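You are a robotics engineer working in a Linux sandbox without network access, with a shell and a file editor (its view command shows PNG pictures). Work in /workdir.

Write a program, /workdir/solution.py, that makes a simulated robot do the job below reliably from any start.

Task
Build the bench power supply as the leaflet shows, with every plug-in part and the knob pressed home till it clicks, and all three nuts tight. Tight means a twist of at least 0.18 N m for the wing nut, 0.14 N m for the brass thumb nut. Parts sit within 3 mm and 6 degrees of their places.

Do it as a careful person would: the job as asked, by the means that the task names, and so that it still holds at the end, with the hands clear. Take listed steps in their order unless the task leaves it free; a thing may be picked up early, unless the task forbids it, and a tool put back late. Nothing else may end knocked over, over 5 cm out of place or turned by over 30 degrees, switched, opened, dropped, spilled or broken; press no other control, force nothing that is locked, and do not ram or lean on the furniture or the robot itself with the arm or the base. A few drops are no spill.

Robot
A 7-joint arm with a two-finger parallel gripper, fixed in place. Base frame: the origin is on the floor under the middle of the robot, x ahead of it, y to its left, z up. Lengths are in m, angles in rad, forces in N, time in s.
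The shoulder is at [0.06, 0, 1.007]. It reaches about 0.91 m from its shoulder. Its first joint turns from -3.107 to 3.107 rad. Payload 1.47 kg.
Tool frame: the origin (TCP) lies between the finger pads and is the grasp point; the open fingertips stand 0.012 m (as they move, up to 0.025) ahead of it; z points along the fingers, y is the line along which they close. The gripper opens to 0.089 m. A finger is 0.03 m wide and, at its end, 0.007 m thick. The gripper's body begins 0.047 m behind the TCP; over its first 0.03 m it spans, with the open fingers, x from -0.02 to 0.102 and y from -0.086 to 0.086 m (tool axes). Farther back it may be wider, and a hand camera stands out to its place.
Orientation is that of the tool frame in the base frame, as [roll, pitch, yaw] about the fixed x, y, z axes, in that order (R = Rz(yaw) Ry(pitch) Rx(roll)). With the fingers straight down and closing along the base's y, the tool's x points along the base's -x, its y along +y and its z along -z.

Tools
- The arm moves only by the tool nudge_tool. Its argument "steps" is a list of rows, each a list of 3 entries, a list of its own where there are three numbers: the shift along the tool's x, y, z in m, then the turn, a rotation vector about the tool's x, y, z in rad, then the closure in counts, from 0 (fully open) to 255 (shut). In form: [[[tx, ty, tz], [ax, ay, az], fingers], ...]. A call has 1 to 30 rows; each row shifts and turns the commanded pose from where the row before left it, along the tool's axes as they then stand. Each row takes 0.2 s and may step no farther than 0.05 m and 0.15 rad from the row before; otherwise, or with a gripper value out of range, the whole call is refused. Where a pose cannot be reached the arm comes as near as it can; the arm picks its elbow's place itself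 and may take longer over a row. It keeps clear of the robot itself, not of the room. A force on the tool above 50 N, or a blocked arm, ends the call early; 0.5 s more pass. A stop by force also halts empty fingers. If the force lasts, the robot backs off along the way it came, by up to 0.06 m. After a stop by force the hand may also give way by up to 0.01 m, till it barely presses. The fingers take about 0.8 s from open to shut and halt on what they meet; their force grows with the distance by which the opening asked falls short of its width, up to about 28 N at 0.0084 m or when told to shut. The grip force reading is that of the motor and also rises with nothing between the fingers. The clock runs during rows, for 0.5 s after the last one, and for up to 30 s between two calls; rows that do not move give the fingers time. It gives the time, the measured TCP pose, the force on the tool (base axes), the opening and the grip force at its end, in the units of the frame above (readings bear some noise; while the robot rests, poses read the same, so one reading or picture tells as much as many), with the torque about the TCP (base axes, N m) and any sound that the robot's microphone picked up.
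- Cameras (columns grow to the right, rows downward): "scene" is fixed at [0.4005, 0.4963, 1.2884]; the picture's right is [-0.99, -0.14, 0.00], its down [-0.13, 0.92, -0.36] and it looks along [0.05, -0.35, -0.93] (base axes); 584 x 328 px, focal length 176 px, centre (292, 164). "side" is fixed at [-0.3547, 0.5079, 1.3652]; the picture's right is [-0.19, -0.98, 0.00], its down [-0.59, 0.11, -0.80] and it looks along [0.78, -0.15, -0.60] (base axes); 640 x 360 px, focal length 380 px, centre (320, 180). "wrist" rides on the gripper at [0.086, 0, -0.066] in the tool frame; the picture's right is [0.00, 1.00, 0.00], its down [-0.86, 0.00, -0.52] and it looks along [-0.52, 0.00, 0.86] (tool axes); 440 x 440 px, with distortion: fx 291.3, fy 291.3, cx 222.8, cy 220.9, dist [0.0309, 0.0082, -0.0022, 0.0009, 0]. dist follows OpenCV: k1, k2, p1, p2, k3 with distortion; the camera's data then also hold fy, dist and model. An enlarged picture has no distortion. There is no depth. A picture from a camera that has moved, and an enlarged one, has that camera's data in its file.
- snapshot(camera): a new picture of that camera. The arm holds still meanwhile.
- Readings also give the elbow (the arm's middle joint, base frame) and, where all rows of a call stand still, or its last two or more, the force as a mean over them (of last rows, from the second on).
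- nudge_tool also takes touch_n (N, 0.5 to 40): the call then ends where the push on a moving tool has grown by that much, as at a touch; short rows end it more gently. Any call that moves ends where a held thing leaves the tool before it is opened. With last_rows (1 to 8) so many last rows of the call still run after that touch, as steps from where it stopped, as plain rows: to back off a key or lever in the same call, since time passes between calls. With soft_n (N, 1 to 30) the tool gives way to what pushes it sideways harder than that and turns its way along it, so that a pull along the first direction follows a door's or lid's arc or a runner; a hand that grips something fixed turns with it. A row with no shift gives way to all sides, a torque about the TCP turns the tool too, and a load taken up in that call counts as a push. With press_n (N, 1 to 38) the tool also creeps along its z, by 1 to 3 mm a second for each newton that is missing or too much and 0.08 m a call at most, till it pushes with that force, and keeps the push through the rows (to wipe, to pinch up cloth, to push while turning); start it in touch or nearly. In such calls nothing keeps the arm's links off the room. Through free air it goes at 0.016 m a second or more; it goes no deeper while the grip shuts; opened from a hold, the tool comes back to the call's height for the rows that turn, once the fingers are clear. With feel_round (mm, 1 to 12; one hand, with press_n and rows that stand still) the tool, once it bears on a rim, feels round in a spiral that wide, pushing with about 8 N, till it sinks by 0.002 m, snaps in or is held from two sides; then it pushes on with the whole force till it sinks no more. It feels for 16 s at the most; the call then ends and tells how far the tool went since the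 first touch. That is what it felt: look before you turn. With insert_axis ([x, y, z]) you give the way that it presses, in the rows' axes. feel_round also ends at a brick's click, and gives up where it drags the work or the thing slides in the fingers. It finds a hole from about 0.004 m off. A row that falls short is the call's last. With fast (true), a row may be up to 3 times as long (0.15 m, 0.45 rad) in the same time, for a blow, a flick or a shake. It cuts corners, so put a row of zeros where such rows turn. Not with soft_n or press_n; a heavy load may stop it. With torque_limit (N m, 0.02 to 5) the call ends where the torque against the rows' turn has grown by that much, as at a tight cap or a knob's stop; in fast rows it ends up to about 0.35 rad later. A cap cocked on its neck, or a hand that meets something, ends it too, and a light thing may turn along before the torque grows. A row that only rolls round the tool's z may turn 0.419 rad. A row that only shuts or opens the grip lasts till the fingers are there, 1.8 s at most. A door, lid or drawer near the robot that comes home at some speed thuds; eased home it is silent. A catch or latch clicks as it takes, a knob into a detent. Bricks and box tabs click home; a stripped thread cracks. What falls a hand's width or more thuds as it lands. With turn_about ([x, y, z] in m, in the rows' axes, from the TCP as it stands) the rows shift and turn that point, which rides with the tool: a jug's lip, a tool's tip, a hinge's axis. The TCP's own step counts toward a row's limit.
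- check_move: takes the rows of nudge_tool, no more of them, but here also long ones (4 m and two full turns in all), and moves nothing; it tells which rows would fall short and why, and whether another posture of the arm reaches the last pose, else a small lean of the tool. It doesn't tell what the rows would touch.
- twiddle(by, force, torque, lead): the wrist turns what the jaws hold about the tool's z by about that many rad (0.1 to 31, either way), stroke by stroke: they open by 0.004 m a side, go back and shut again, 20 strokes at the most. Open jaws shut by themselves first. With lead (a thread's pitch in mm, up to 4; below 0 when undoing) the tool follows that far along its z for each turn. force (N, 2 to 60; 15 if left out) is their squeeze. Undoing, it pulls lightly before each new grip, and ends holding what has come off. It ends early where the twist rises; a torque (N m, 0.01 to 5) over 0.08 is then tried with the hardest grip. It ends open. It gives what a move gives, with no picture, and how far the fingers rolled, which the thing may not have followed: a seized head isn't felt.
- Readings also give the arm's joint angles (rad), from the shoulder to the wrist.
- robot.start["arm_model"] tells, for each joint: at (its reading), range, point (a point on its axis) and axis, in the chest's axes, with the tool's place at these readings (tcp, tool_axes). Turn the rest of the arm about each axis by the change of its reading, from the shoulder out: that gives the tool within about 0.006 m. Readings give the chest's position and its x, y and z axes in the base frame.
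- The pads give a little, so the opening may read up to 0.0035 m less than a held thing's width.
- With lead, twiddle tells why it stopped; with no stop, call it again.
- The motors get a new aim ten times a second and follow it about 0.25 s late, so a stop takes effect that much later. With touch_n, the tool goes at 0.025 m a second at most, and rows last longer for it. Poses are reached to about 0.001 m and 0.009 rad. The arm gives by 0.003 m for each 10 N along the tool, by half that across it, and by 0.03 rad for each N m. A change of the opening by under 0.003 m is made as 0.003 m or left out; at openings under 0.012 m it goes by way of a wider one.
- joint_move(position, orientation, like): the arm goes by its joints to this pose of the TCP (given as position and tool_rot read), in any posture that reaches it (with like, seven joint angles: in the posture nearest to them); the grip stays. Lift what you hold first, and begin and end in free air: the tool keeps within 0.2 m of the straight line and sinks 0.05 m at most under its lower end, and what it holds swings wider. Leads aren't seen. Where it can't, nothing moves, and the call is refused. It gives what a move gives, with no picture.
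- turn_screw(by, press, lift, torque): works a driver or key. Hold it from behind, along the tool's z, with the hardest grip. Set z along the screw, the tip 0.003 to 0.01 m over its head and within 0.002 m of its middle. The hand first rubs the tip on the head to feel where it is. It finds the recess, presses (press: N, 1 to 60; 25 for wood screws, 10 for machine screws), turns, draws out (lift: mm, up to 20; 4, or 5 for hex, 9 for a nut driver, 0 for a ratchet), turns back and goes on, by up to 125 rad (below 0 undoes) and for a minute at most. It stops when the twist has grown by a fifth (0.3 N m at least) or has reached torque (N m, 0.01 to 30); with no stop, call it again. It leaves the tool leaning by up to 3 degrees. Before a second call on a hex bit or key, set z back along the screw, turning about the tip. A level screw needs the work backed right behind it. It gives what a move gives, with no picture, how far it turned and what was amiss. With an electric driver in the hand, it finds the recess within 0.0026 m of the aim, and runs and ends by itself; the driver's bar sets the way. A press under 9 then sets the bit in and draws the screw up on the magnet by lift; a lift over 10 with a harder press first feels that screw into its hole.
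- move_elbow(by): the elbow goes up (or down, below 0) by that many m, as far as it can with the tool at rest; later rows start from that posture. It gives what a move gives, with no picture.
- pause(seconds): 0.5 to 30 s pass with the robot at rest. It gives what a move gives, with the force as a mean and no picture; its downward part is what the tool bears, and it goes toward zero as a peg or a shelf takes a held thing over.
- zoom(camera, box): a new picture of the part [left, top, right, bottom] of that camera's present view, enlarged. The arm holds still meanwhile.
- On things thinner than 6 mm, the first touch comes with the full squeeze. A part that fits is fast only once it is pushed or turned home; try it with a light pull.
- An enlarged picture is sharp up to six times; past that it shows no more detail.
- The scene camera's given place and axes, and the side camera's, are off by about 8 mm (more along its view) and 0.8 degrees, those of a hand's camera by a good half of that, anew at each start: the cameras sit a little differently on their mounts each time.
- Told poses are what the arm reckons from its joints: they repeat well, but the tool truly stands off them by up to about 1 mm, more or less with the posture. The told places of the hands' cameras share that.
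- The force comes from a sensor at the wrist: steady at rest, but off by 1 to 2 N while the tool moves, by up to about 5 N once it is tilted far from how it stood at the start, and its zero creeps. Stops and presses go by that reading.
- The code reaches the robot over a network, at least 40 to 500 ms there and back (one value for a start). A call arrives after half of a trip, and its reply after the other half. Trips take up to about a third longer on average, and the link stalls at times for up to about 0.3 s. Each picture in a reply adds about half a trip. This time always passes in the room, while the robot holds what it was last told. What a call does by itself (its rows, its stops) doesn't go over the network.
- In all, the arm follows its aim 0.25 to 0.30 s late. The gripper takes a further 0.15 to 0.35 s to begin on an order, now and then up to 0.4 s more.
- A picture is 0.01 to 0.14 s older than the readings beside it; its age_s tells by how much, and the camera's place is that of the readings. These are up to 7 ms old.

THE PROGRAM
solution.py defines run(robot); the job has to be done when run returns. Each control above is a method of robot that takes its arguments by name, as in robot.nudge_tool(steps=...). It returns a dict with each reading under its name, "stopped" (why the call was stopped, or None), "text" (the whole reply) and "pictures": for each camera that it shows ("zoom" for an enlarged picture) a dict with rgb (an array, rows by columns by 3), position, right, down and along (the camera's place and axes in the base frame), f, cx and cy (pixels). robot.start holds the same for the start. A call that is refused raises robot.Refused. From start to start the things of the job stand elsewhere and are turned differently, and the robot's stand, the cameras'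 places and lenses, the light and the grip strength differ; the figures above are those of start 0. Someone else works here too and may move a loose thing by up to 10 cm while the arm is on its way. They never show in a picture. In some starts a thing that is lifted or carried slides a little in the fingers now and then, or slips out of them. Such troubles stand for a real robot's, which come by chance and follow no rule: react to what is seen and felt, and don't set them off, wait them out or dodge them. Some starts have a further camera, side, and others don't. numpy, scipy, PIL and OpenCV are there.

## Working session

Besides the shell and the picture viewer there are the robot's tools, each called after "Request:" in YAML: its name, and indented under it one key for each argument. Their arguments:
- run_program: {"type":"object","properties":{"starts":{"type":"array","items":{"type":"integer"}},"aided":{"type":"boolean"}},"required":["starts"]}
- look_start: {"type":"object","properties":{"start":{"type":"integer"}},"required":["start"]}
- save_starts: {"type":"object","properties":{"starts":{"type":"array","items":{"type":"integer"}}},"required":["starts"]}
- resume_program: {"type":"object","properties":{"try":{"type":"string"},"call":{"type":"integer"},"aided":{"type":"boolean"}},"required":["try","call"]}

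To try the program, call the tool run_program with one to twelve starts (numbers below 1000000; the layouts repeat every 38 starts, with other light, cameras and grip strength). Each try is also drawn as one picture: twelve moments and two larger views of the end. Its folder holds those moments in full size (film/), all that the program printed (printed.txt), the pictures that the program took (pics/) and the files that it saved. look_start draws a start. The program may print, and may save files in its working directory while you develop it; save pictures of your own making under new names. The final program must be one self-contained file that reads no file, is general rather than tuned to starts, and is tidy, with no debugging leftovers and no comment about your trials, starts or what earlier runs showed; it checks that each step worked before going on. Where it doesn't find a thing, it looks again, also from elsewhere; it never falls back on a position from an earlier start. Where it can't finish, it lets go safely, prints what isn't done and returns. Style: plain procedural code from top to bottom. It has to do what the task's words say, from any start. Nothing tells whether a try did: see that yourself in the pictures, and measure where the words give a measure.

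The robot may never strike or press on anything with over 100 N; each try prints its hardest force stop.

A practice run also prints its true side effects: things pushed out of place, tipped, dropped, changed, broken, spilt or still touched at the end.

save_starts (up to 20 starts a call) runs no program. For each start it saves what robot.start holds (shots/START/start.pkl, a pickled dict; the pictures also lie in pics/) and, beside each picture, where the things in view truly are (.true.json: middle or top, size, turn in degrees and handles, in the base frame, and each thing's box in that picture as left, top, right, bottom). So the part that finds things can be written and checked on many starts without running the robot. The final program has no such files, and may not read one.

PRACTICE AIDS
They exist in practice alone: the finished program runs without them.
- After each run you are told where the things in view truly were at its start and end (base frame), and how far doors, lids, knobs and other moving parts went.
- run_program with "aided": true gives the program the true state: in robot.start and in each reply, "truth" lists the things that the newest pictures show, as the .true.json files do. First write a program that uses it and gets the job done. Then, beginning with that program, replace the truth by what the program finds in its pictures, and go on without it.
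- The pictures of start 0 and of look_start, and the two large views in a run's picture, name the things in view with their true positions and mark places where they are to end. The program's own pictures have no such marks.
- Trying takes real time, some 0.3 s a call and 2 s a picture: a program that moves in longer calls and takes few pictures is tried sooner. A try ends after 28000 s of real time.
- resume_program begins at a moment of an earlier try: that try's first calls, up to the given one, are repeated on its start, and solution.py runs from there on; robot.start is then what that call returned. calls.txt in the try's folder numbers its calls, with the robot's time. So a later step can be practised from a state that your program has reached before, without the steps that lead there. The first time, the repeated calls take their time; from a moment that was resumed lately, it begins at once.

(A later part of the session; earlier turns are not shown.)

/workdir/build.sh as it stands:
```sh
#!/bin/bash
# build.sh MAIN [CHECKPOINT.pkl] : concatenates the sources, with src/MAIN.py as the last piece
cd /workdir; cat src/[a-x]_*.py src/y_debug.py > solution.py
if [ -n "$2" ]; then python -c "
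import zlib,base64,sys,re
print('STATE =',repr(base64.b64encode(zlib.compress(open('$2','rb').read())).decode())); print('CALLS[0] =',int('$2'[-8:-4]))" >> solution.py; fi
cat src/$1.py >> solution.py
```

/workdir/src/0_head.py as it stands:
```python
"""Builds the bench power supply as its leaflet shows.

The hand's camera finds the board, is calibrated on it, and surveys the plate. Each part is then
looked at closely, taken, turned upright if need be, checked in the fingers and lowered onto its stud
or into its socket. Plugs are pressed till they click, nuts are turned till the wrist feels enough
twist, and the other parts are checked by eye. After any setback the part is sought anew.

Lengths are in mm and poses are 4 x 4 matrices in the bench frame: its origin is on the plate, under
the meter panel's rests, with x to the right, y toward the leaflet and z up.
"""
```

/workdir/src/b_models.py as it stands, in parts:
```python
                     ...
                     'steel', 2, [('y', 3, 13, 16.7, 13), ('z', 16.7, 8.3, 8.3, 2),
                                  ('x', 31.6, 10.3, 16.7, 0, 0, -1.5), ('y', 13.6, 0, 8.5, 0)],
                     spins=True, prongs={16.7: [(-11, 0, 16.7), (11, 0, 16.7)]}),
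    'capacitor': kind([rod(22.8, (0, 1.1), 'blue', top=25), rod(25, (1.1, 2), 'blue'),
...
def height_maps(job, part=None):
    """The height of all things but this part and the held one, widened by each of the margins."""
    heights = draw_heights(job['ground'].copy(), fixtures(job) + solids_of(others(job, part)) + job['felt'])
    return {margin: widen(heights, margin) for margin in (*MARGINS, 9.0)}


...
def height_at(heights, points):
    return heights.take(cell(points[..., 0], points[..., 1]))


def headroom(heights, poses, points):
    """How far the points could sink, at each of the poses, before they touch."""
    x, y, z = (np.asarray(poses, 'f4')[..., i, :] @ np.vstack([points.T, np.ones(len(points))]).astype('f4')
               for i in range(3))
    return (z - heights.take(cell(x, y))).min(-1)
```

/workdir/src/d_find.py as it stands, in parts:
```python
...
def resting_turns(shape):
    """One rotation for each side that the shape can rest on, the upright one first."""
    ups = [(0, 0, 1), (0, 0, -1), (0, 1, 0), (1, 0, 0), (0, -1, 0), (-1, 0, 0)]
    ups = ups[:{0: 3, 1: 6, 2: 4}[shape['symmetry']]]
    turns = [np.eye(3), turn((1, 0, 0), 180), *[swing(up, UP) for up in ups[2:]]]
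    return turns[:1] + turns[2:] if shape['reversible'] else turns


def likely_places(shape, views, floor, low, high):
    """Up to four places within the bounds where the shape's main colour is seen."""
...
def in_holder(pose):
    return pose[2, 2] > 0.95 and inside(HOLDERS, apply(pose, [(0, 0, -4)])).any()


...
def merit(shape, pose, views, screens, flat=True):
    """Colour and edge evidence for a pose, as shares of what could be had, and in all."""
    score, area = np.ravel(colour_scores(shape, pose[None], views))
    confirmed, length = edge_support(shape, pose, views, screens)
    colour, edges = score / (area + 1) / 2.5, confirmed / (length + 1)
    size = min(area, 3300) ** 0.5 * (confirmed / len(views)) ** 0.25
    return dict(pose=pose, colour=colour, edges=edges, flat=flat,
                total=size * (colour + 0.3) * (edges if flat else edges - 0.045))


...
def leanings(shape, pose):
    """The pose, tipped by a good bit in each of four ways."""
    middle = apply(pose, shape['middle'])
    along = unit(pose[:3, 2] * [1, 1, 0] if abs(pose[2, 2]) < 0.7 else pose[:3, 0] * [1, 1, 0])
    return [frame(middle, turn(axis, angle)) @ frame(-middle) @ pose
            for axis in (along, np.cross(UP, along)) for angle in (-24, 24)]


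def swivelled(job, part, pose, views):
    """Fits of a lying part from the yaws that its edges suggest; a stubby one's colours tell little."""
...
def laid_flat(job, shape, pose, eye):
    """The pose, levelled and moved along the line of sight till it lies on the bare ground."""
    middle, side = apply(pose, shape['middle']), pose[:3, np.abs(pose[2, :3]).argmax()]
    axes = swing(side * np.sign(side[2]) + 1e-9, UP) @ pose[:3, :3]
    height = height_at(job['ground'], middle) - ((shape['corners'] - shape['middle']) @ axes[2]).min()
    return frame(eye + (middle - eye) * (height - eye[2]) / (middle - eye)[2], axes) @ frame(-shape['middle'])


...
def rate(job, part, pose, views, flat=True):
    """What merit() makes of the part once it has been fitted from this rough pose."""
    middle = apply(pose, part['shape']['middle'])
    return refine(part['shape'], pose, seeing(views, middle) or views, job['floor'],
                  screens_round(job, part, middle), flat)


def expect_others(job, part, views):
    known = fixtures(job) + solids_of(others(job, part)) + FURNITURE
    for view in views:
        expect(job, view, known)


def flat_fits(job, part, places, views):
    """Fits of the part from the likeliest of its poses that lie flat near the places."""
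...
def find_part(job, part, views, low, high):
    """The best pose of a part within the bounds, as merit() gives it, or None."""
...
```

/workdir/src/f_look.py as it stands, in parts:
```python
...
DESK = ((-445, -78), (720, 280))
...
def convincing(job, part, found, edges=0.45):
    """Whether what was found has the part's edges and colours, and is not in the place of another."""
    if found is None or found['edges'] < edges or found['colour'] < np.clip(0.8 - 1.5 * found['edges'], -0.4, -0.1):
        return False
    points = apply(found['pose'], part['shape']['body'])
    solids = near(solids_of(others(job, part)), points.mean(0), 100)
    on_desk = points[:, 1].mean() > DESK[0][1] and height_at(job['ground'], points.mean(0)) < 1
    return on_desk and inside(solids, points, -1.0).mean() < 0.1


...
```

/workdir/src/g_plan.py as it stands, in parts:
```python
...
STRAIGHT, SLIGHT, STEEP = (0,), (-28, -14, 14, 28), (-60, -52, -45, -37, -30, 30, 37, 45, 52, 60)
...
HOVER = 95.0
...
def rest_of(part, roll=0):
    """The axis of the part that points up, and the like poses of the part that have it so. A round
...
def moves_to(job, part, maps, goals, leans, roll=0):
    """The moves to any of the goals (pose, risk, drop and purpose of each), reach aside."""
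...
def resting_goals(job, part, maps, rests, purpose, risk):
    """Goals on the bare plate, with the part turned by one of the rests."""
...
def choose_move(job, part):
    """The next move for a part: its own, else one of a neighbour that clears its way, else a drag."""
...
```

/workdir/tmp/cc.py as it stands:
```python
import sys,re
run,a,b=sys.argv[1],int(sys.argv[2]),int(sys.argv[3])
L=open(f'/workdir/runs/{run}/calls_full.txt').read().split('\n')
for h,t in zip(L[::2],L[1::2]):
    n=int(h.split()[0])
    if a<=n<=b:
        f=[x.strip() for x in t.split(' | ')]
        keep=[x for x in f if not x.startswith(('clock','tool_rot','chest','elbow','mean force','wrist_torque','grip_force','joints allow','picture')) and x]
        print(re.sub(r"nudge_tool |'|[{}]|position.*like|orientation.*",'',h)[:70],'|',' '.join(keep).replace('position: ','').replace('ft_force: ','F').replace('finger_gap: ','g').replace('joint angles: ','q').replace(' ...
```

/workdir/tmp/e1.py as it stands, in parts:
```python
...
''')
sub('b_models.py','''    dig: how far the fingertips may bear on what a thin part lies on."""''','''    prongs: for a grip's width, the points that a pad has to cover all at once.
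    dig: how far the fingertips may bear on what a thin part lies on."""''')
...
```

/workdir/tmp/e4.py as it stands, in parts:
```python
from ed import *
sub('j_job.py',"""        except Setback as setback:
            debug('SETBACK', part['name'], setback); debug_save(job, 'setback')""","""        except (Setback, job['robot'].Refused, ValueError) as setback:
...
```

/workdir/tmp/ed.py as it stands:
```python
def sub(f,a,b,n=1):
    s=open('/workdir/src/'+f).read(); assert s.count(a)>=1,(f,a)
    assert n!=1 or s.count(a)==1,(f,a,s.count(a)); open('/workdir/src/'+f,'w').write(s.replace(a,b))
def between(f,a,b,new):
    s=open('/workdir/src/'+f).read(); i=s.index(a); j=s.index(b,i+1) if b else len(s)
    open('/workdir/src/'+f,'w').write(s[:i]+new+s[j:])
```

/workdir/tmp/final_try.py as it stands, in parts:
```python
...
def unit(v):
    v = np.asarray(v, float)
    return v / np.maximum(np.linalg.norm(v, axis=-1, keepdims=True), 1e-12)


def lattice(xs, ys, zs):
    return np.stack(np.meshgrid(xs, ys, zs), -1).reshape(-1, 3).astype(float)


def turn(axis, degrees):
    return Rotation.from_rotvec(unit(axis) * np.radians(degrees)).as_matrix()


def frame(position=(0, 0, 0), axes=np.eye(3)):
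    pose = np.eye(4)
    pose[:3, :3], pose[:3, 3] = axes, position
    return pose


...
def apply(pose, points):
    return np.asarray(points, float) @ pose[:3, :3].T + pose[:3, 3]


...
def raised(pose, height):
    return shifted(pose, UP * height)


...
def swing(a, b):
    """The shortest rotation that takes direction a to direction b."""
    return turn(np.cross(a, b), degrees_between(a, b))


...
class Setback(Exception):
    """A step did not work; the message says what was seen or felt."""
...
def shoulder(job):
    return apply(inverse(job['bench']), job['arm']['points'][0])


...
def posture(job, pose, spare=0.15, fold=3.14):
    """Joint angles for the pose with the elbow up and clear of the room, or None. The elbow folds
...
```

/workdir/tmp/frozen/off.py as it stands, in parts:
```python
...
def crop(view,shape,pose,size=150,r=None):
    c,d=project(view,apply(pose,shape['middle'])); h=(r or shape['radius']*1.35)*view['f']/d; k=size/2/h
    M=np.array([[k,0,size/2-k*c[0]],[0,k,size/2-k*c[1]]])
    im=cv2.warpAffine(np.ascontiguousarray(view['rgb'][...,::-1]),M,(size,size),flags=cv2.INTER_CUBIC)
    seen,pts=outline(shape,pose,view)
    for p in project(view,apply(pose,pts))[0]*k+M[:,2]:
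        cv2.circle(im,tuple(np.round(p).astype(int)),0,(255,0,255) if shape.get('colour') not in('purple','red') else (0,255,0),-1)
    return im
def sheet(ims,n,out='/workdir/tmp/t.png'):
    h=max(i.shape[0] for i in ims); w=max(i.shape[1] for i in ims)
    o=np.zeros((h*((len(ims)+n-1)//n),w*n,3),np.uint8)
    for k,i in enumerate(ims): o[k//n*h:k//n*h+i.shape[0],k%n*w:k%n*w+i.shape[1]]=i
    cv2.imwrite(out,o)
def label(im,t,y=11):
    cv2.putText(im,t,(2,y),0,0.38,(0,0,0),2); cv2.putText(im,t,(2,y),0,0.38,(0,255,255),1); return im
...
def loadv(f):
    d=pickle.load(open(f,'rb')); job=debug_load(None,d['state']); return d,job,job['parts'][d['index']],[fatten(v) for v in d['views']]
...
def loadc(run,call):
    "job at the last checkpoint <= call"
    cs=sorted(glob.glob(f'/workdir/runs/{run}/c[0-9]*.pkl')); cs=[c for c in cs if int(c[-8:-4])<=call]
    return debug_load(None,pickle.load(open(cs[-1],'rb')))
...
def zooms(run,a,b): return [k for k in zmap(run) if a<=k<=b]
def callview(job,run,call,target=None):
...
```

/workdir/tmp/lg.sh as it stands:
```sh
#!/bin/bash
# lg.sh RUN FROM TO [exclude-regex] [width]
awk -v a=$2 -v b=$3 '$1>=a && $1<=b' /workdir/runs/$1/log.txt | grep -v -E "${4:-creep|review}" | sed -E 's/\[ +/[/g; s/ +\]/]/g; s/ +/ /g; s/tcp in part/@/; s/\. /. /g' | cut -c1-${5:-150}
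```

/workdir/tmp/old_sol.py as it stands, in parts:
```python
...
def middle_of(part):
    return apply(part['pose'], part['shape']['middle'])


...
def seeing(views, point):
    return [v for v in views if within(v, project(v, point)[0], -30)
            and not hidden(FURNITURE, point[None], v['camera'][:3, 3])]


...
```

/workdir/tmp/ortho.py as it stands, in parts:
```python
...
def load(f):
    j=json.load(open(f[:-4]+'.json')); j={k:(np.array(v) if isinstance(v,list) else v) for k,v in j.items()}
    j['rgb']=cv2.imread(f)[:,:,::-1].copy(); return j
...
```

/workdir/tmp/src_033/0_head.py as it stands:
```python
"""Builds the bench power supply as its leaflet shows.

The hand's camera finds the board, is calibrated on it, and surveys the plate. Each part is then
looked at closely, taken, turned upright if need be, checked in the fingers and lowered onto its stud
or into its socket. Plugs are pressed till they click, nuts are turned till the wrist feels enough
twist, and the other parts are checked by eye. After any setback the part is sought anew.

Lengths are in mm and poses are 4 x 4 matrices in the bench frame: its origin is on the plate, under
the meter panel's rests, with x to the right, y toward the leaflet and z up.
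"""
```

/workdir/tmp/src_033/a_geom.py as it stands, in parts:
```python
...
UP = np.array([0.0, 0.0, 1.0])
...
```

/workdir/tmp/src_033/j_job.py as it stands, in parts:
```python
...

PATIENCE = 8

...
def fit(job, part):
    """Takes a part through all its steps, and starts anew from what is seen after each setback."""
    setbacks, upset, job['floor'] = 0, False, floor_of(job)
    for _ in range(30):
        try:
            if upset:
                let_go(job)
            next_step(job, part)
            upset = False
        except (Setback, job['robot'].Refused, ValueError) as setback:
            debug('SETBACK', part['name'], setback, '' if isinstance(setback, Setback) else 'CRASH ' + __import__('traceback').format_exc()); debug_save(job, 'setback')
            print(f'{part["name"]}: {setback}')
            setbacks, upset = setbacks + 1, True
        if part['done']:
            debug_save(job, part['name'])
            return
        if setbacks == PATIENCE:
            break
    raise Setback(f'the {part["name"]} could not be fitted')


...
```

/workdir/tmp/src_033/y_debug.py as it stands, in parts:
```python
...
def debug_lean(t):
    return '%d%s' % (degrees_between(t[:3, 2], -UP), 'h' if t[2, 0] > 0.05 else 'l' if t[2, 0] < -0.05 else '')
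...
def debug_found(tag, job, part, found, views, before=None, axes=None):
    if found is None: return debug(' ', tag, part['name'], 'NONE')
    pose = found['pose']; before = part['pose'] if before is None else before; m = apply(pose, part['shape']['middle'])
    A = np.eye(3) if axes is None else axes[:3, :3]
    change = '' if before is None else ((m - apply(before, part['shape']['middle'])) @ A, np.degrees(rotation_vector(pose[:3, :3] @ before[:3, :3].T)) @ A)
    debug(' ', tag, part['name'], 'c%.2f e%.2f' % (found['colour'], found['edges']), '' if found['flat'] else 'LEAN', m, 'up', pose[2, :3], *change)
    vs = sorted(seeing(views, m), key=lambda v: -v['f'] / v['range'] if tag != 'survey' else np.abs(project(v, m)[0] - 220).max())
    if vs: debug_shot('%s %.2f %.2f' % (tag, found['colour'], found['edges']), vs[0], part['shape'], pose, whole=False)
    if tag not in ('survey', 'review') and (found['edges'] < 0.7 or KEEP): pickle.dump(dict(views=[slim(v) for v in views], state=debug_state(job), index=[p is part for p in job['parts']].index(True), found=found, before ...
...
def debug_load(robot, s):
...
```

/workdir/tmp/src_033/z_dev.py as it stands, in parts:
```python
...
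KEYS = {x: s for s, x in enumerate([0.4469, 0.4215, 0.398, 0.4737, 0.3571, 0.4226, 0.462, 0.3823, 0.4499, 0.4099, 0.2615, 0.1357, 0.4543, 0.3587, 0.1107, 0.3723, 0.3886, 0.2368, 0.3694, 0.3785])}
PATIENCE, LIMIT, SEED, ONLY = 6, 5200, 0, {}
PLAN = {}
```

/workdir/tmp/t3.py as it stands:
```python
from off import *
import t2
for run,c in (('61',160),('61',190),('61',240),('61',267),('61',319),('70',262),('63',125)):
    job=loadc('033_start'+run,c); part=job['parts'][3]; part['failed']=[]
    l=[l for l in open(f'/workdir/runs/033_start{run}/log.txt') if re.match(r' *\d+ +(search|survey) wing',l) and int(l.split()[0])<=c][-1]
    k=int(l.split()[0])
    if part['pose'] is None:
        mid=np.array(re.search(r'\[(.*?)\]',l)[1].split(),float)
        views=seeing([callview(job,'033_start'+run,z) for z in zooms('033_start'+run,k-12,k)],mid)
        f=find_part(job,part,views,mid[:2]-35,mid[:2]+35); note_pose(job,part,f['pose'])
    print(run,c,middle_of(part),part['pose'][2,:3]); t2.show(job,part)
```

```bash
cd /workdir/tmp && python - <<'E'
from ed import *
sub('b_models.py','''('y', 13.6, 0, 8.5, 0)],
                     spins''','''('y', 13.6, 0, 8.5, 0),
                                  ('z', 8.5, 4.2, 4.2, 4)],
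                     spins''')
E
cd ..; ./build.sh z_dev; cd tmp; python t3.py | grep -v -E "^(drag|[0-9.]+$)" | cut -c1-130; cat > t4.py <<'E'
from off import *
run='033_start61'; job=loadc(run,240)
ims=[label(callview(job,run,z)['rgb'][...,::-1].copy(),str(z)) for z in zooms(run,241,244)]
sheet(ims,3)
E
python t4.py
```

```text
61 160 [-242.27  108.87    6.87] [0.32 0.95 0.02]
onward move wing nut turn 0.97 29l 60h w 31.6 drop 5.5 [38.6 38.6] tcp in part [ 6.8  20.28 19.79] to [-318.     98.      0.05]
shift move wing nut shift 0.14 0 0 w 16.7 drop 0.0 [23.7 23.7] tcp in part [ 6.83 20.36  8.3 ] to [-312.97   91.37    6.76]
 move wing nut shift 0.39 0 0 w 16.7 drop 0.0 [23.7 23.7] tcp in part [ 6.83 20.36  8.3 ] to [248.3  128.6    6.76]
61 190 [219.98 123.17   6.22] [-0.02  0.83 -0.56]
onward inf
shift move wing nut shift 0.80 44l 30l w 8.5 drop 0.0 [12.1 15.5] tcp in part [ 0.57 28.1   4.2 ] to [-311.37  103.03    6.76]
 move wing nut shift 0.91 44l 30l w 8.5 drop 0.0 [12.1 15.5] tcp in part [ 0.57 28.1   4.2 ] to [-311.37  103.03    6.76]
61 240 [-266.71  176.19    7.2 ] [0.36 0.93 0.07]
onward inf
shift move wing nut shift 0.66 37h 37h w 8.5 drop 0.0 [15.5 15.5] tcp in part [ 5.05 26.23  4.2 ] to [-336.95  121.38    6.76]
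 move wing nut shift 0.78 37h 37h w 8.5 drop 0.0 [15.5 15.5] tcp in part [ 5.05 26.23  4.2 ] to [-333.75  126.89    6.76]
61 267 [-271.09  176.33    6.89] [0.36 0.93 0.04]
onward inf
shift move wing nut shift 0.81 52h 51h w 8.5 drop 0.0 [15.5 15.5] tcp in part [14.75 20.22  4.2 ] to [-336.95  121.38    6.76]
 move wing nut shift 1.06 52h 51h w 8.5 drop 0.0 [15.5 15.5] tcp in part [14.75 20.22  4.2 ] to [-350.25  129.11    6.76]
61 319 [-279.84  176.1     6.84] [0.33 0.94 0.02]
onward inf
shift move wing nut shift 0.90 30h 29h w 8.5 drop 0.0 [12.1 15.5] tcp in part [ 7.19 26.06  4.2 ] to [-348.92  133.41    6.76]
 move wing nut shift 1.21 30h 29h w 8.5 drop 0.0 [12.1 15.5] tcp in part [ 7.19 26.06  4.2 ] to [-348.92  133.41    6.76]
70 262 [-225.52  234.47    6.92] [0.32 0.95 0.02]
onward inf
shift move wing nut shift 0.23 1 0 w 31.6 drop 0.0 [38.6 38.6] tcp in part [ 6.54 19.02 13.5 ] to [-321.82  120.44    6.76]
 move wing nut shift 0.35 1 0 w 31.6 drop 0.0 [38.6 38.6] tcp in part [ 6.54 19.02 13.5 ] to [-323.11  126.68    6.76]
63 125 [-288.09  149.09    7.04] [-0.31  0.95  0.04]
onward move wing nut turn 0.41 42h 45l w 31.6 drop 5.5 [38.6 38.6] tcp in part [-6.41 19.7  22.99] to [-276.    -10.      0.05]
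shift move wing nut shift 0.15 2 0 w 16.7 drop 0.0 [23.7 23.7] tcp in part [-6.65 20.42  8.3 ] to [-282.03  -15.74    6.76]
 move wing nut shift 0.27 2 0 w 16.7 drop 0.0 [23.7 23.7] tcp in part [-6.65 20.42  8.3 ] to [-282.03  -15.74    6.76]
```

View /workdir/tmp/t.png

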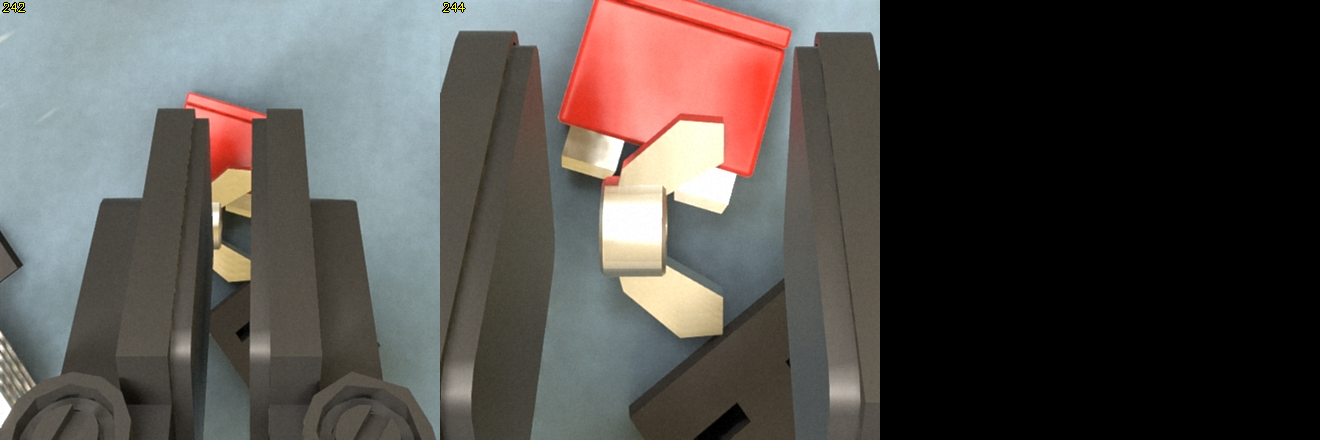

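```bash
cd /workdir/tmp && (ALL=1 python reg.py survey "rectifier|red fuse" 033_start62 033_start75 033_start70 031_start32 033_start59 & python reg.py survey "." 033_start61 033_start72; wait); python - <<'E'
from off import *
for f in ['033_start62/v0091_search.pkl','033_start62/v0131_search.pkl','033_start62/v0536_search.pkl']:
    d,job,part,views=loadv('/workdir/runs/'+f); t=time.time()
    r=find_part(job,part,views,*DESK); print(f,' ->c%.2f e%.2f'%(r['colour'],r['edges']),apply(r['pose'],part['shape']['middle']),r['pose'][2,:3],time.time()-t)
E
```

```text
start62 51 (c0.60 e0.44) rectifier d0.1 up 0.00->0.00 c0.77 e0.64  yaw 74
start62 51 (c0.80 e0.72) red fuse d0.0 up -0.16->-0.16 c0.80 e0.72 LEAN yaw -175
start62 51 (c0.60 e0.44) rectifier d0.1 up 0.00->0.00 c0.77 e0.64  yaw 74
start75 48 (c0.44 e0.41) rectifier d8.5 up 0.15->-0.00 c0.74 e0.75  yaw -82
start75 48 (c0.51 e0.44) red fuse d6.2 up -1.00->0.58 c0.73 e0.77 LEAN yaw -89
start75 48 (c0.74 e0.75) rectifier d0.0 up -0.00->-0.00 c0.74 e0.75  yaw -82
start75 48 (c0.51 e0.44) red fuse d6.2 up -1.00->0.58 c0.73 e0.77 LEAN yaw -89
start70 48 (c0.68 e0.44) rectifier d0.3 up 0.01->0.00 c0.80 e0.73  yaw 53
start70 48 (c0.66 e0.77) red fuse d0.7 up -0.00->-0.01 c0.64 e0.71 LEAN yaw 135
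start61 46 (c0.68 e0.61) purple relay d3.2 up 0.00->0.03 c0.50 e0.41 LEAN yaw 16
start70 48 (c0.68 e0.44) rectifier d0.3 up 0.01->0.00 c0.80 e0.73  yaw 53
start32 48 (c0.60 e0.41) rectifier d1.0 up -0.00->-0.01 c0.82 e0.78 LEAN yaw 53
start32 48 (c0.70 e0.79) red fuse d0.3 up 0.06->0.06 c0.70 e0.72 LEAN yaw 133
start32 48 (c0.60 e0.41) rectifier d1.0 up -0.00->-0.01 c0.82 e0.78 LEAN yaw 53
start59 45 (c0.71 e0.73) rectifier d0.1 up 0.00->-0.00 c0.72 e0.70  yaw -154
start59 45 (c0.75 e0.72) red fuse d0.0 up -0.25->-0.25 c0.75 e0.72 LEAN yaw 90
start72 46 (c0.79 e0.73) purple relay d1.9 up -0.04->-0.00 c0.77 e0.55  yaw -152
033_start62/v0091_search.pkl  ->c0.71 e0.71 [-256.78  248.55   13.87] [ 1. -0.  0.] 3.155437469482422
033_start62/v0131_search.pkl  ->c0.64 e0.80 [-256.94  248.37   14.  ] [1. 0. 0.] 2.204887866973877
033_start62/v0536_search.pkl  ->c0.81 e0.71 [-256.23  249.28   13.99] [1. 0. 0.] 3.101935386657715
```

```bash
cd /workdir/tmp && cat > t4.py <<'E'
from off import *
import old_sol as O
run='033_start61'
for M in (O,S):
    job=loadc(run,46); part=job['parts'][11]; mid=middle_of(part); part['pose']=None
    views=seeing([callview(job,run,k) for k in zooms(run,0,46)[-24:]],mid)
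    for b in ((mid[:2]-35,mid[:2]+35),((100,M.DESK[0][1]),(520,280))):
        r=M.find_part(job,part,views,*b); print(mid,' ->c%.2f e%.2f'%(r['colour'],r['edges']),apply(r['pose'],part['shape']['middle']),r['pose'][2,:3])
E
python t4.py;  grep -E "purple" ../runs/033_start61/log.txt | sed -E 's/\[ +/[/g; s/ +/ /g; s/tcp in part/@/' | cut -c1-150 | head -5
```

```text
[186.31 -60.88   5.25]  ->c0.75 e0.67 [186.24 -61.38   5.55] [ 0.85 -0.53 -0.01]
[186.31 -60.88   5.25]  ->c0.75 e0.67 [186.22 -61.37   5.54] [ 0.85 -0.53 -0.01]
[186.31 -60.88   5.25]  ->c0.57 e0.38 [185.98 -61.53   3.05] [-0.  1. -0.]
[186.31 -60.88   5.25]  ->c0.72 e0.67 [186.29 -61.36   5.53] [ 0.84 -0.54 -0.  ]
 46 survey purple relay c0.68 e0.61 LEAN [186.31 -60.88 5.22] up [-0.85 0.52 0. ]
 190 review purple relay c0.00 e0.00 [186.31 -60.88 5.25] up [-0.85 0.52 0. ] [0. 0. 0.] [0. 0. 0.]
 695 move purple relay turn 0.10 42l 60h w 28 drop 0.0 [35. 35.] @ [-26.83 0. 29.02] to [234. -16. 6.]
 701 close purple relay c0.77 e0.75 [188.34 -61.11 5.27] up [-0.85 0.52 0. ] [2.02 -0.23 0.02] [-0. 0. -1.04]
 701 move purple relay turn 0.10 42l 60h w 28 drop 0.0 [35. 35.] @ [-26.83 0. 29.02] to [234. -16. 6.]
```

```bash
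cd /workdir/tmp && cat > e1.py <<'E'
from ed import *
between('d_find.py','def find_part(',None,'''def varied(job, part, fits, views):
    """The fits, and more from the best of them: swivelled, laid on the ground and leaning."""
    shape, rated = part['shape'], sorted(fits, key=lambda r: -r['total'])
    lying = [r for r in rated[:4] if abs(r['pose'][2, 2]) < 0.3]
    if lying and shape['spins'] and rated[0]['edges'] < 0.85:
        rated = sorted(rated + swivelled(job, part, lying[0]['pose'], views), key=lambda r: -r['total'])
    for first in rated[:4]:
        if first['total'] > 0.7 * rated[0]['total'] and not (in_holder(first['pose']) and first['edges'] > 0.6):
            low = laid_flat(job, shape, first['pose'], np.mean([view['camera'][:3, 3] for view in views], 0))
            rated += [rate(job, part, low, views)] if (first['pose'] - low)[2, 3] > 1.5 else []
            tipped = leanings(shape, first['pose']) if rated[0]['edges'] < 0.68 else []
            rated += [rate(job, part, pose, views, False) for pose in (first['pose'], *tipped)]
    return rated


def find_part(job, part, views, low, high):
    """The best pose of a part within the bounds, as merit() gives it, or None. A poor fit is
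    tried anew from the places round it."""
    shape = part['shape']
    expect_others(job, part, views)
    fits = flat_fits(job, part, likely_places(shape, views, job['floor'], low, high), views)
    if part['pose'] is not None and seeing(views, middle_of(part)):
        fits.append(rate(job, part, part['pose'], views))
    best = max(varied(job, part, fits, views), key=lambda r: r['total'], default=None)
    if best and best['edges'] < 0.55:
        places = apply(best['pose'], shape.get('mark', shape['middle'])) + lattice([-8, 8], [-8, 8], [0])
        fits = [best, *varied(job, part, flat_fits(job, part, places, views), views)]
        best = max(fits, key=lambda r: r['total'])
    return best
''')
E
python e1.py; cd ..; ./build.sh z_dev; cd tmp; python t4.py;  (ALL=1 python reg.py survey "rectifier|red fuse" 033_start62 033_start75 033_start70 031_start32 | sort -u & python reg.py survey "." 033_start61 033_start72 033_start66; wait)
```

```text
[186.31 -60.88   5.25]  ->c0.75 e0.67 [186.24 -61.38   5.55] [ 0.85 -0.53 -0.01]
[186.31 -60.88   5.25]  ->c0.75 e0.67 [186.22 -61.37   5.54] [ 0.85 -0.53 -0.01]
[186.31 -60.88   5.25]  ->c0.63 e0.56 [186.32 -61.27   5.27] [-0.86  0.5   0.01]
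[186.31 -60.88   5.25]  ->c0.70 e0.67 [186.4  -61.3    5.52] [ 0.85 -0.53  0.01]
start32 48 (c0.60 e0.41) rectifier d1.0 up -0.00->-0.01 c0.82 e0.78 LEAN yaw 53
start32 48 (c0.70 e0.79) red fuse d0.3 up 0.06->0.06 c0.70 e0.72 LEAN yaw 133
start62 51 (c0.60 e0.44) rectifier d0.1 up 0.00->0.00 c0.77 e0.64  yaw 74
start62 51 (c0.80 e0.72) red fuse d0.0 up -0.16->-0.16 c0.80 e0.72 LEAN yaw -175
start70 48 (c0.66 e0.77) red fuse d0.7 up -0.00->-0.01 c0.64 e0.71 LEAN yaw 135
start70 48 (c0.68 e0.44) rectifier d0.3 up 0.01->0.00 c0.80 e0.73  yaw 53
start75 48 (c0.44 e0.41) rectifier d8.5 up 0.15->-0.00 c0.74 e0.75  yaw -82
start75 48 (c0.51 e0.44) red fuse d2.7 up -1.00->0.73 c0.68 e0.54 LEAN yaw -85
start75 48 (c0.74 e0.75) rectifier d0.0 up -0.00->-0.00 c0.74 e0.75  yaw -82
start72 46 (c0.80 e0.75) yellow fuse d1.6 up -0.00->0.08 c0.80 e0.60 LEAN yaw -129
start72 46 (c0.79 e0.73) purple relay d1.9 up -0.04->-0.00 c0.77 e0.55  yaw -152
start72 46 (c0.89 e0.63) terminal block d2.0 up -0.29->-0.10 c0.87 e0.58 LEAN yaw -60
```

```bash
cd /workdir/tmp && cat > t4.py <<'E'
from off import *
import old_sol as O
run='033_start72'
for i in (12,11,7):
  for M in (O,S):
    job=loadc(run,46); part=job['parts'][i]; mid=middle_of(part); part['pose']=None
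    views=seeing([callview(job,run,k) for k in zooms(run,0,46)[-24:]],mid)
    for b in ((mid[:2]-35,mid[:2]+35),):
        r=M.find_part(job,part,views,*b); print(mid,' ->c%.2f e%.2f'%(r['colour'],r['edges']),apply(r['pose'],part['shape']['middle']),r['pose'][2,:3])
E
python t4.py; ./lg.sh 033_start63 174 250 "creep|review|turn " 170 | cut -c1-170 | head -30
```

```text
[-123.64    8.57    5.1 ]  ->c0.81 e0.55 [-123.25    9.1     5.01] [0. 1. 0.]
[-123.64    8.57    5.1 ]  ->c0.80 e0.60 [-123.3    10.04    5.87] [-0.04  1.    0.08]
[160.34  66.32  11.46]  ->c0.77 e0.55 [160.14  64.73  10.54] [ 1. -0. -0.]
[160.34  66.32  11.46]  ->c0.77 e0.55 [160.14  64.74  10.54] [ 1. -0. -0.]
[404.83  64.18   4.63]  ->c0.89 e0.61 [405.05  64.1    3.37] [ 0.91  0.37 -0.19]
[404.83  64.18   4.63]  ->c0.89 e0.61 [405.05  64.1    3.37] [ 0.91  0.37 -0.19]
 174 close wing nut c0.63 e0.83 [-274.61 -10.67 8.38] up [0. 0. 1.] [2.13 -0.73 0.] [0.06 0.1 1.09]
 174 move wing nut mount 0.01 0 0 w 3 drop 0.0 [10. 10.] @ [0. 0. 35.49] to [-97.33 209.25 56.98]
 179 grip 3 2.8 24.8 [0.5, 0.4, -0.2] short 0.13 False
 180 ref wing nut c0.00 e0.84 [-274.22 -10.56 8.56] up [0. 0. 1.] [-0.39 0.6 -0.35] [0. -0. 0.01]
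 186 held wing nut c0.00 e0.92 [-97. 209.46 77.42] up [0. -0. 1.] [-0.1 -0.08 -0.09] [-0. -0. -0.]
 187 local [0.5 -0.02 -0.38] [0. -0.01 0.02] 975 1196
 191 in 0 1.19 drop 0.0 [-0.1 -0.06]
 198 local [0.12 0.24 -0.19] [0. -0.01 -0.05] 936 1117
 225 SETBACK wing nut the fingers closed to 14 mm on the wing nut 
 225 CHECKPOINT setback clock 333 cpu 61 real 736 mem 268
 239 seat wing nut c-0.08 e0.73 [-97.01 210.01 60.69] up [-0. -0. 1.] [-0.09 -0.04 -0.32] [0.09 -0.06 -1.79]
 239 rise 3.78
 239 search wing nut NONE
 239 search wing nut c0.81 e0.67 LEAN [123.85 256.09 16.53] up [0.97 0.23 -0.09]
 243 local [0.5 0.5 -0.25] [0. -0.01 -0.01] 998 1128
```

```bash
cd /workdir/tmp && ./lg.sh 033_start63 200 225 "creep|review" 125 | cut -c1-125 | tail -12; cat > t4.py <<'E'
from off import *
ims=[]
for f in sorted(glob.glob('/workdir/runs/033_start63/v0239_search.pkl')):
    d,job,part,views=loadv(f); P=apply(d['found']['pose'],part['shape']['middle'])
    for v in seeing(views,P)[:4]:
        ims.append(crop(v,part['shape'],d['found']['pose'],260,50))
sheet(ims,4)
E
python t4.py
```

```text
 205 turn 0.0 [-97.49 208.73 89.37] aim [0.23 0.64 -0.01] [-2.8, 2.2, -0.2] [0.02, 0.08, 0.03] 0.0032 []
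 206 turn 2.3 [-98.09 209.63 88.87] aim [0.83 -0.26 0.] [-1.5, 2.8, 0.9] [-0.05, 0.12, 0.03] 0.0032 []
 209 turn 2.3 [-97.39 209.13 89.17] aim [0.13 0.24 -1.14] [-0.5, 0.6, 2.8] [-0.01, 0.05, -0.02] 0.0028 []
 210 turn 5.4 [-97.59 209.23 88.67] aim [0.33 0.14 -0.] [1.5, 2.5, 2.4] [-0.06, 0.06, 0.02] 0.0032 []
 213 turn 5.4 [-96.99 209.23 88.67] aim [-0.27 0.14 -0.54] [-0.9, 0.7, 2.9] [0.0, 0.04, 0.0] 0.0028 []
 214 turn 8.6 [-97.59 209.53 88.07] aim [0.33 -0.16 -0.] [2.6, 3.7, 1.0] [0.05, 0.03, 0.02] 0.0032 []
 217 turn 8.6 [-97.19 209.43 88.37] aim [-0.07 -0.06 -0.3] [-0.8, 0.9, 2.5] [0.0, 0.08, 0.03] 0.0032 []
 218 turn 11.7 [-97.69 209.63 87.87] aim [0.43 -0.26 -0.] [1.9, 2.7, 1.8] [-0.03, 0.02, 0.03] 0.0032 []
 221 turn 11.7 [-96.49 208.73 87.17] aim [-0.77 0.64 -0.14] [0.2, 0.2, -0.2] [-0.05, 0.03, -0.01] 0.0028 []
 222 turn 14.8 [-98.19 209.73 86.47] aim [0.93 -0.36 0.] [1.0, 3.2, 3.3] [0.05, 0.03, 0.02] 0.0032 []
 225 SETBACK wing nut the fingers closed to 14 mm on the wing nut 
 225 CHECKPOINT setback clock 333 cpu 61 real 736 mem 268
```

View /workdir/tmp/t.png

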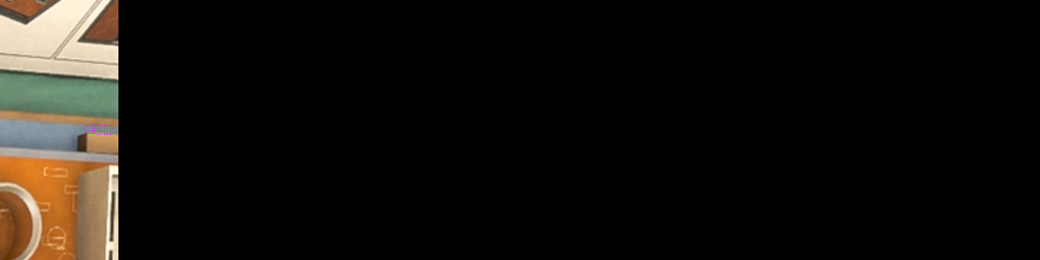

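```bash
cd /workdir/tmp && python cc.py 033_start63 218 227 200; ./lg.sh 033_start63 243 275 "creep|review" 125 | cut -c1-125 | head -8; grep -h -c "on the wing nut" ../runs/03[0-3]_*/log.txt | sort | uniq -c
```

```text
218 steps: 8, press_n: 2, torque_limit: 0.11  | [0.5491 0.0776 0.8393] F[1.9 2.7 1.8] g0.0032 q[0.501 0.267 -0.356 2.121 0.134 0.768 2.206]
219 steps: 2  | [0.5488 0.0766 0.8382] F[0.2 0.0 -0.1] g0.042 q[0.497 0.276 -0.354 2.11 0.134 0.782 2.203]
220 steps: 8  | [0.5478 0.0773 0.8383] F[0.4 0.2 0.3] g0.042 q[0.103 0.253 0.058 2.121 -0.026 0.768 -0.827]
221 steps: 2  | [0.5482 0.0764 0.8386] F[0.2 0.2 -0.2] g0.0028 q[0.103 0.253 0.056 2.121 -0.024 0.768 -0.827]
222 steps: 8, press_n: 2, torque_limit: 0.11  | [0.5492 0.0781 0.8379] F[1.0 3.2 3.3] g0.0032 q[0.468 0.269 -0.319 2.119 0.122 0.764 2.199]
223 steps: 2  | [0.5492 0.0781 0.8379] F[0.5 0.1 -0.2] g0.042 q[0.468 0.269 -0.319 2.119 0.124 0.764 2.201]
224 steps: 8  | [0.5485 0.0763 0.8351] F[-0.1 0.1 -0.3] g0.042 q[0.068 0.264 0.091 2.117 -0.037 0.764 -0.833]
225 steps: 2  | [0.5484 0.0763 0.8351] F[0.1 -0.2 -0.3] g0.0136 q[0.07 0.262 0.089 2.117 -0.037 0.764 -0.829]
226 steps: 2  | [0.5483 0.0764 0.8351] F[-0.1 0.2 -0.2] g0.0196 q[0.07 0.262 0.089 2.117 -0.037 0.764 -0.829]
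227 steps: 6, touch_n: 12.0  | [0.5483 0.0766 0.85] F[0.4 0.2 -0.3] g0.0196 q[0.068 0.236 0.091 2.107 -0.031 0.803 -0.833]
 243 local [0.5 0.5 -0.25] [0. -0.01 -0.01] 998 1128
 247 turn 0.0 [-97.34 209.18 86.47] aim [0.55 1.04 -0.1] [-2.1, 0.3, 0.4] [0.06, 0.11, 0.03] 0.0028 []
 248 turn 0.0 [-97.34 209.28 86.47] aim [0.55 0.94 -0.1] [-3.1, 1.7, 0.4] [-0.02, 0.04, 0.04] 0.0028 []
 249 turn 0.0 [-97.34 209.18 86.47] aim [0.55 1.04 -0.1] [-2.7, 1.2, 0.6] [0.0, 0.09, 0.03] 0.0028 []
 250 turn 0.0 [-97.24 209.28 86.47] aim [0.45 0.94 -0.1] [-3.1, 1.3, 0.8] [-0.04, 0.04, 0.03] 0.0028 []
 251 turn 2.8 [-97.84 209.18 85.87] aim [1.05 1.04 0.] [-4.8, 0.8, 2.5] [0.12, -0.05, 0.02] 0.0032 []
 254 turn 2.8 [-97.34 209.28 86.37] aim [-0.24 0.06 -0.5] [-3.7, 0.4, 4.7] [0.01, 0.08, -0.03] 0.0032 []
 255 turn 5.9 [-97.24 209.28 85.87] aim [-0.34 0.06 -0.] [-3.7, 0.9, 2.8] [0.01, 0.1, 0.04] 0.0032 []
     36 0
      2 1
```

```bash
cd /workdir/tmp && cat > e1.py <<'E'
from ed import *
sub('d_find.py','''colour=colour, edges=edges, flat=flat,
''','''colour=colour, edges=edges, flat=flat, glimpsed=length < 2 * shape['radius'],
''')
sub('f_look.py','''    if found is None or found['edges'] < edges or found['colour'] < np.clip(0.8 - 1.5 * found['edges'], -0.4, -0.1):
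        return False
''','''    if found is None or found['glimpsed'] or found['edges'] < edges:
        return False
    if found['colour'] < np.clip(0.8 - 1.5 * found['edges'], -0.4, -0.1):
        return False
''')
sub('j_job.py','PATIENCE = 8','PATIENCE = 12')
sub('j_job.py','for _ in range(30):','for _ in range(45):')
sub('z_dev.py','PATIENCE, LIMIT, SEED, ONLY = 6,','PATIENCE, LIMIT, SEED, ONLY = 8,')
sub('y_debug.py',"'' if found['flat'] else 'LEAN', m,","'' if found['flat'] else 'LEAN', m,")
sub('y_debug.py',"found['pose'][2, :3]" if 0 else "pose[2, :3], *change)","pose[2, :3], *change, 'GLIMPSED' * bool(found.get('glimpsed')))")
E
python e1.py; cd ..; ./build.sh z_dev; cd tmp; cat > mc2.py <<'E'
# planner Monte-Carlo: parts on the mat round the plate, flat or leaning on the plate's edge
from off import *
RUNS=['033_start%d'%s for s in (96,70,72,75,59,60,62,63,64,65,66)]
def state(run,i):
    for c in sorted(glob.glob(f'/workdir/runs/{run}/c[0-9]*.pkl')):
        s=pickle.load(open(c,'rb'))
        if s['held'] is None and s['parts'][i]['pose'] is not None and not s['parts'][i]['done'] and (i==0 or s['parts'][i-1]['done']): return s
def case(seed):
    rng=np.random.default_rng(seed)
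    i=PARTS[seed%len(PARTS)]; run=RUNS[rng.integers(len(RUNS))]
    s=state(run,i)
    if s is None: return None
    for p in s['parts']: p.update(misfits=[],failed=[],shifts=0)
    job=debug_load(None,s); part=job['parts'][i]; shape=part['shape']
    maps=height_maps(job,part); rests=resting_turns(shape)
    side=rng.integers(len(rests))
    if i in (6,7,9,10,11) and side<2: side=2+rng.integers(2)
    if i in (12,13): side=2
    left=i in (0,1,2,3,6,12,13,19)
    for _ in range(400):
        edge=rng.integers(3)
        x=rng.uniform(-396,-220) if left else rng.uniform(220,396); d=rng.uniform(0,25)
        p,out={0:((x,261+d,0),(0,1,0)),1:((x,-44-d,0),(0,-1,0)),2:(((396+d)*(-1 if left else 1),rng.uniform(-44,261),0),(-1 if left else 1,0,0))}[edge]
        tilt=rng.uniform(15,35)*(rng.random()<.5)
        pose=frame(p,turn(np.cross(UP,out),tilt)@turn(UP,rng.uniform(0,360))@rests[side])@frame(-shape['middle'])
        pose[2,3]-=headroom(maps[0.7],pose,shape['hull'])
        h=apply(pose,shape['hull']); z=h[:,2].min(); gaps=h[:,2]-height_at(maps[0.7],h)
        onplate=height_at(maps[0.7],h)>-1
        if z<-10 and (not tilt or (onplate.any() and gaps[onplate].min()<1.5)): break
    else: return None
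    part['pose']=pose; seq=[]; t=time.time(); ok=False
    for n in range(7):
        try: m=choose_move(job,part)
        except Setback: seq.append('NONE'); break
        seq.append('%s%s%.2f/%s/%s/w%d'%('' if m['part'] is part else 'N',m['purpose'][0],m['risk'],debug_lean(m['tool']),debug_lean(m['end']),m['width']))
        if posture(job,raised(m['tool'],HOVER),0.0) is None: seq.append('HOVER!')
        if m['purpose']=='mount': ok=True; break
        m['part']['pose']=m['pose']; m['part']['shifts']+=m['purpose']=='shift'
    return ok,'%d %s %s side%d at %s tilt%.0f %s %.0fs'%(seed,run[9:],part['name'],side,np.round(p[:2]),tilt,' '.join(seq),time.time()-t)
if __name__=='__main__':
    PARTS=[3,4,6,7,9,12,13,14,17,19,5,10]
    for seed in range(int(sys.argv[1]),int(sys.argv[2])):
        r=case(seed)
        if r: print('ok  ' if r[0] else 'FAIL',r[1],flush=True)
E
(timeout 550 python mc2.py 0 60 > m1.txt 2>&1 & timeout 550 python mc2.py 60 120 > m2.txt 2>&1; wait); cat m1.txt m2.txt | grep -c ^ok; cat m1.txt m2.txt | grep -v ^ok; grep -h HOVER m1.txt m2.txt
```

```text
112
FAIL 0 65 wing nut side2 at [-300.  284.] tilt0 NONE 9s
FAIL 14 70 rectifier side3 at [-275.  278.] tilt32 NONE 9s
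FAIL 17 64 yellow fuse side2 at [-298.  270.] tilt23 d0.80/0/0/w0 NONE 14s
FAIL 66 66 red fuse side2 at [-293.  273.] tilt30 NONE 5s
FAIL 72 66 wing nut side3 at [-345.  285.] tilt0 NONE 6s
FAIL 84 63 wing nut side2 at [-264.  283.] tilt0 NONE 7s
FAIL 96 65 wing nut side2 at [-333.  282.] tilt0 NONE 9s
FAIL 117 70 knob side2 at [-364.  275.] tilt21 NONE 1s
```

```bash
cd /workdir/tmp && cat > t4.py <<'E'
import mc2
from off import *
mc2.PARTS=[3,4,6,7,9,12,13,14,17,19,5,10]
keep={}
def cm(job,part): keep.update(job=job,part=part); raise Setback('x')
mc2.choose_move=cm
for seed in (0,14,17,66,72,84,96,117):
    mc2.case(seed); job,part=keep['job'],keep['part']; maps=height_maps(job,part)
    up=rest_of(part)[0]; goals=resting_goals(job,part,maps,[swing(up+1e-9,UP)],'shift',0.1)
    ms=sum((moves_to(job,part,maps,goals,l) for l in (STRAIGHT,SLIGHT,STEEP)),[])
    tools={tuple(np.round(m['tool'][:3,:3].ravel(),2)):m for m in sorted(ms,key=lambda m:-m['risk'])}
    print(seed,part['name'],middle_of(part),'reach %.0f'%np.linalg.norm((middle_of(part)-shoulder(job))[:2]),len(tools))
    sk=job['skyline']
    for m in sorted(tools.values(),key=lambda m:m['risk'])[:4]:
        out=unit((m['tool'][:3,3]-shoulder(job))*(1,1,0))
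        a=[posture(job,raised(m['tool'],h),fold=3.1) is not None for h in (0,50,95)]; b=[posture(job,raised(m['tool'],h),0.0) is not None for h in (0,50,95)]
        job['skyline']=sk*0-1e4; c=[posture(job,raised(m['tool'],h),fold=3.1) is not None for h in (0,50,95)]; job['skyline']=sk
        print('   %.2f w%d'%(m['risk'],m['width']),debug_lean(m['tool']),'outward %.2f'%(m['tool'][:3,2]@out),np.int8(a),np.int8(b),np.int8(c))
E
python t4.py
```

```text
0 wing nut [-300.32  284.38   -4.24] reach 687 0
14 rectifier [-275.26  278.22    6.56] reach 736 0
17 yellow fuse [-297.84  270.2     1.45] reach 616 0
66 red fuse [-292.67  273.25   -0.27] reach 740 0
72 wing nut [-344.73  284.84    5.  ] reach 774 0
84 wing nut [-264.13  283.1    -4.24] reach 613 0
96 wing nut [-332.76  281.7    -4.24] reach 698 0
117 knob [-364.09  274.94    1.54] reach 773 0
```

```bash
cd /workdir && python final.py tmp/final_try.py && ./build.sh z_dev && python -c "import solution" && cp -r src tmp/src_034
```

```text
2334 lines; longest 119 ; over 120: 0
```

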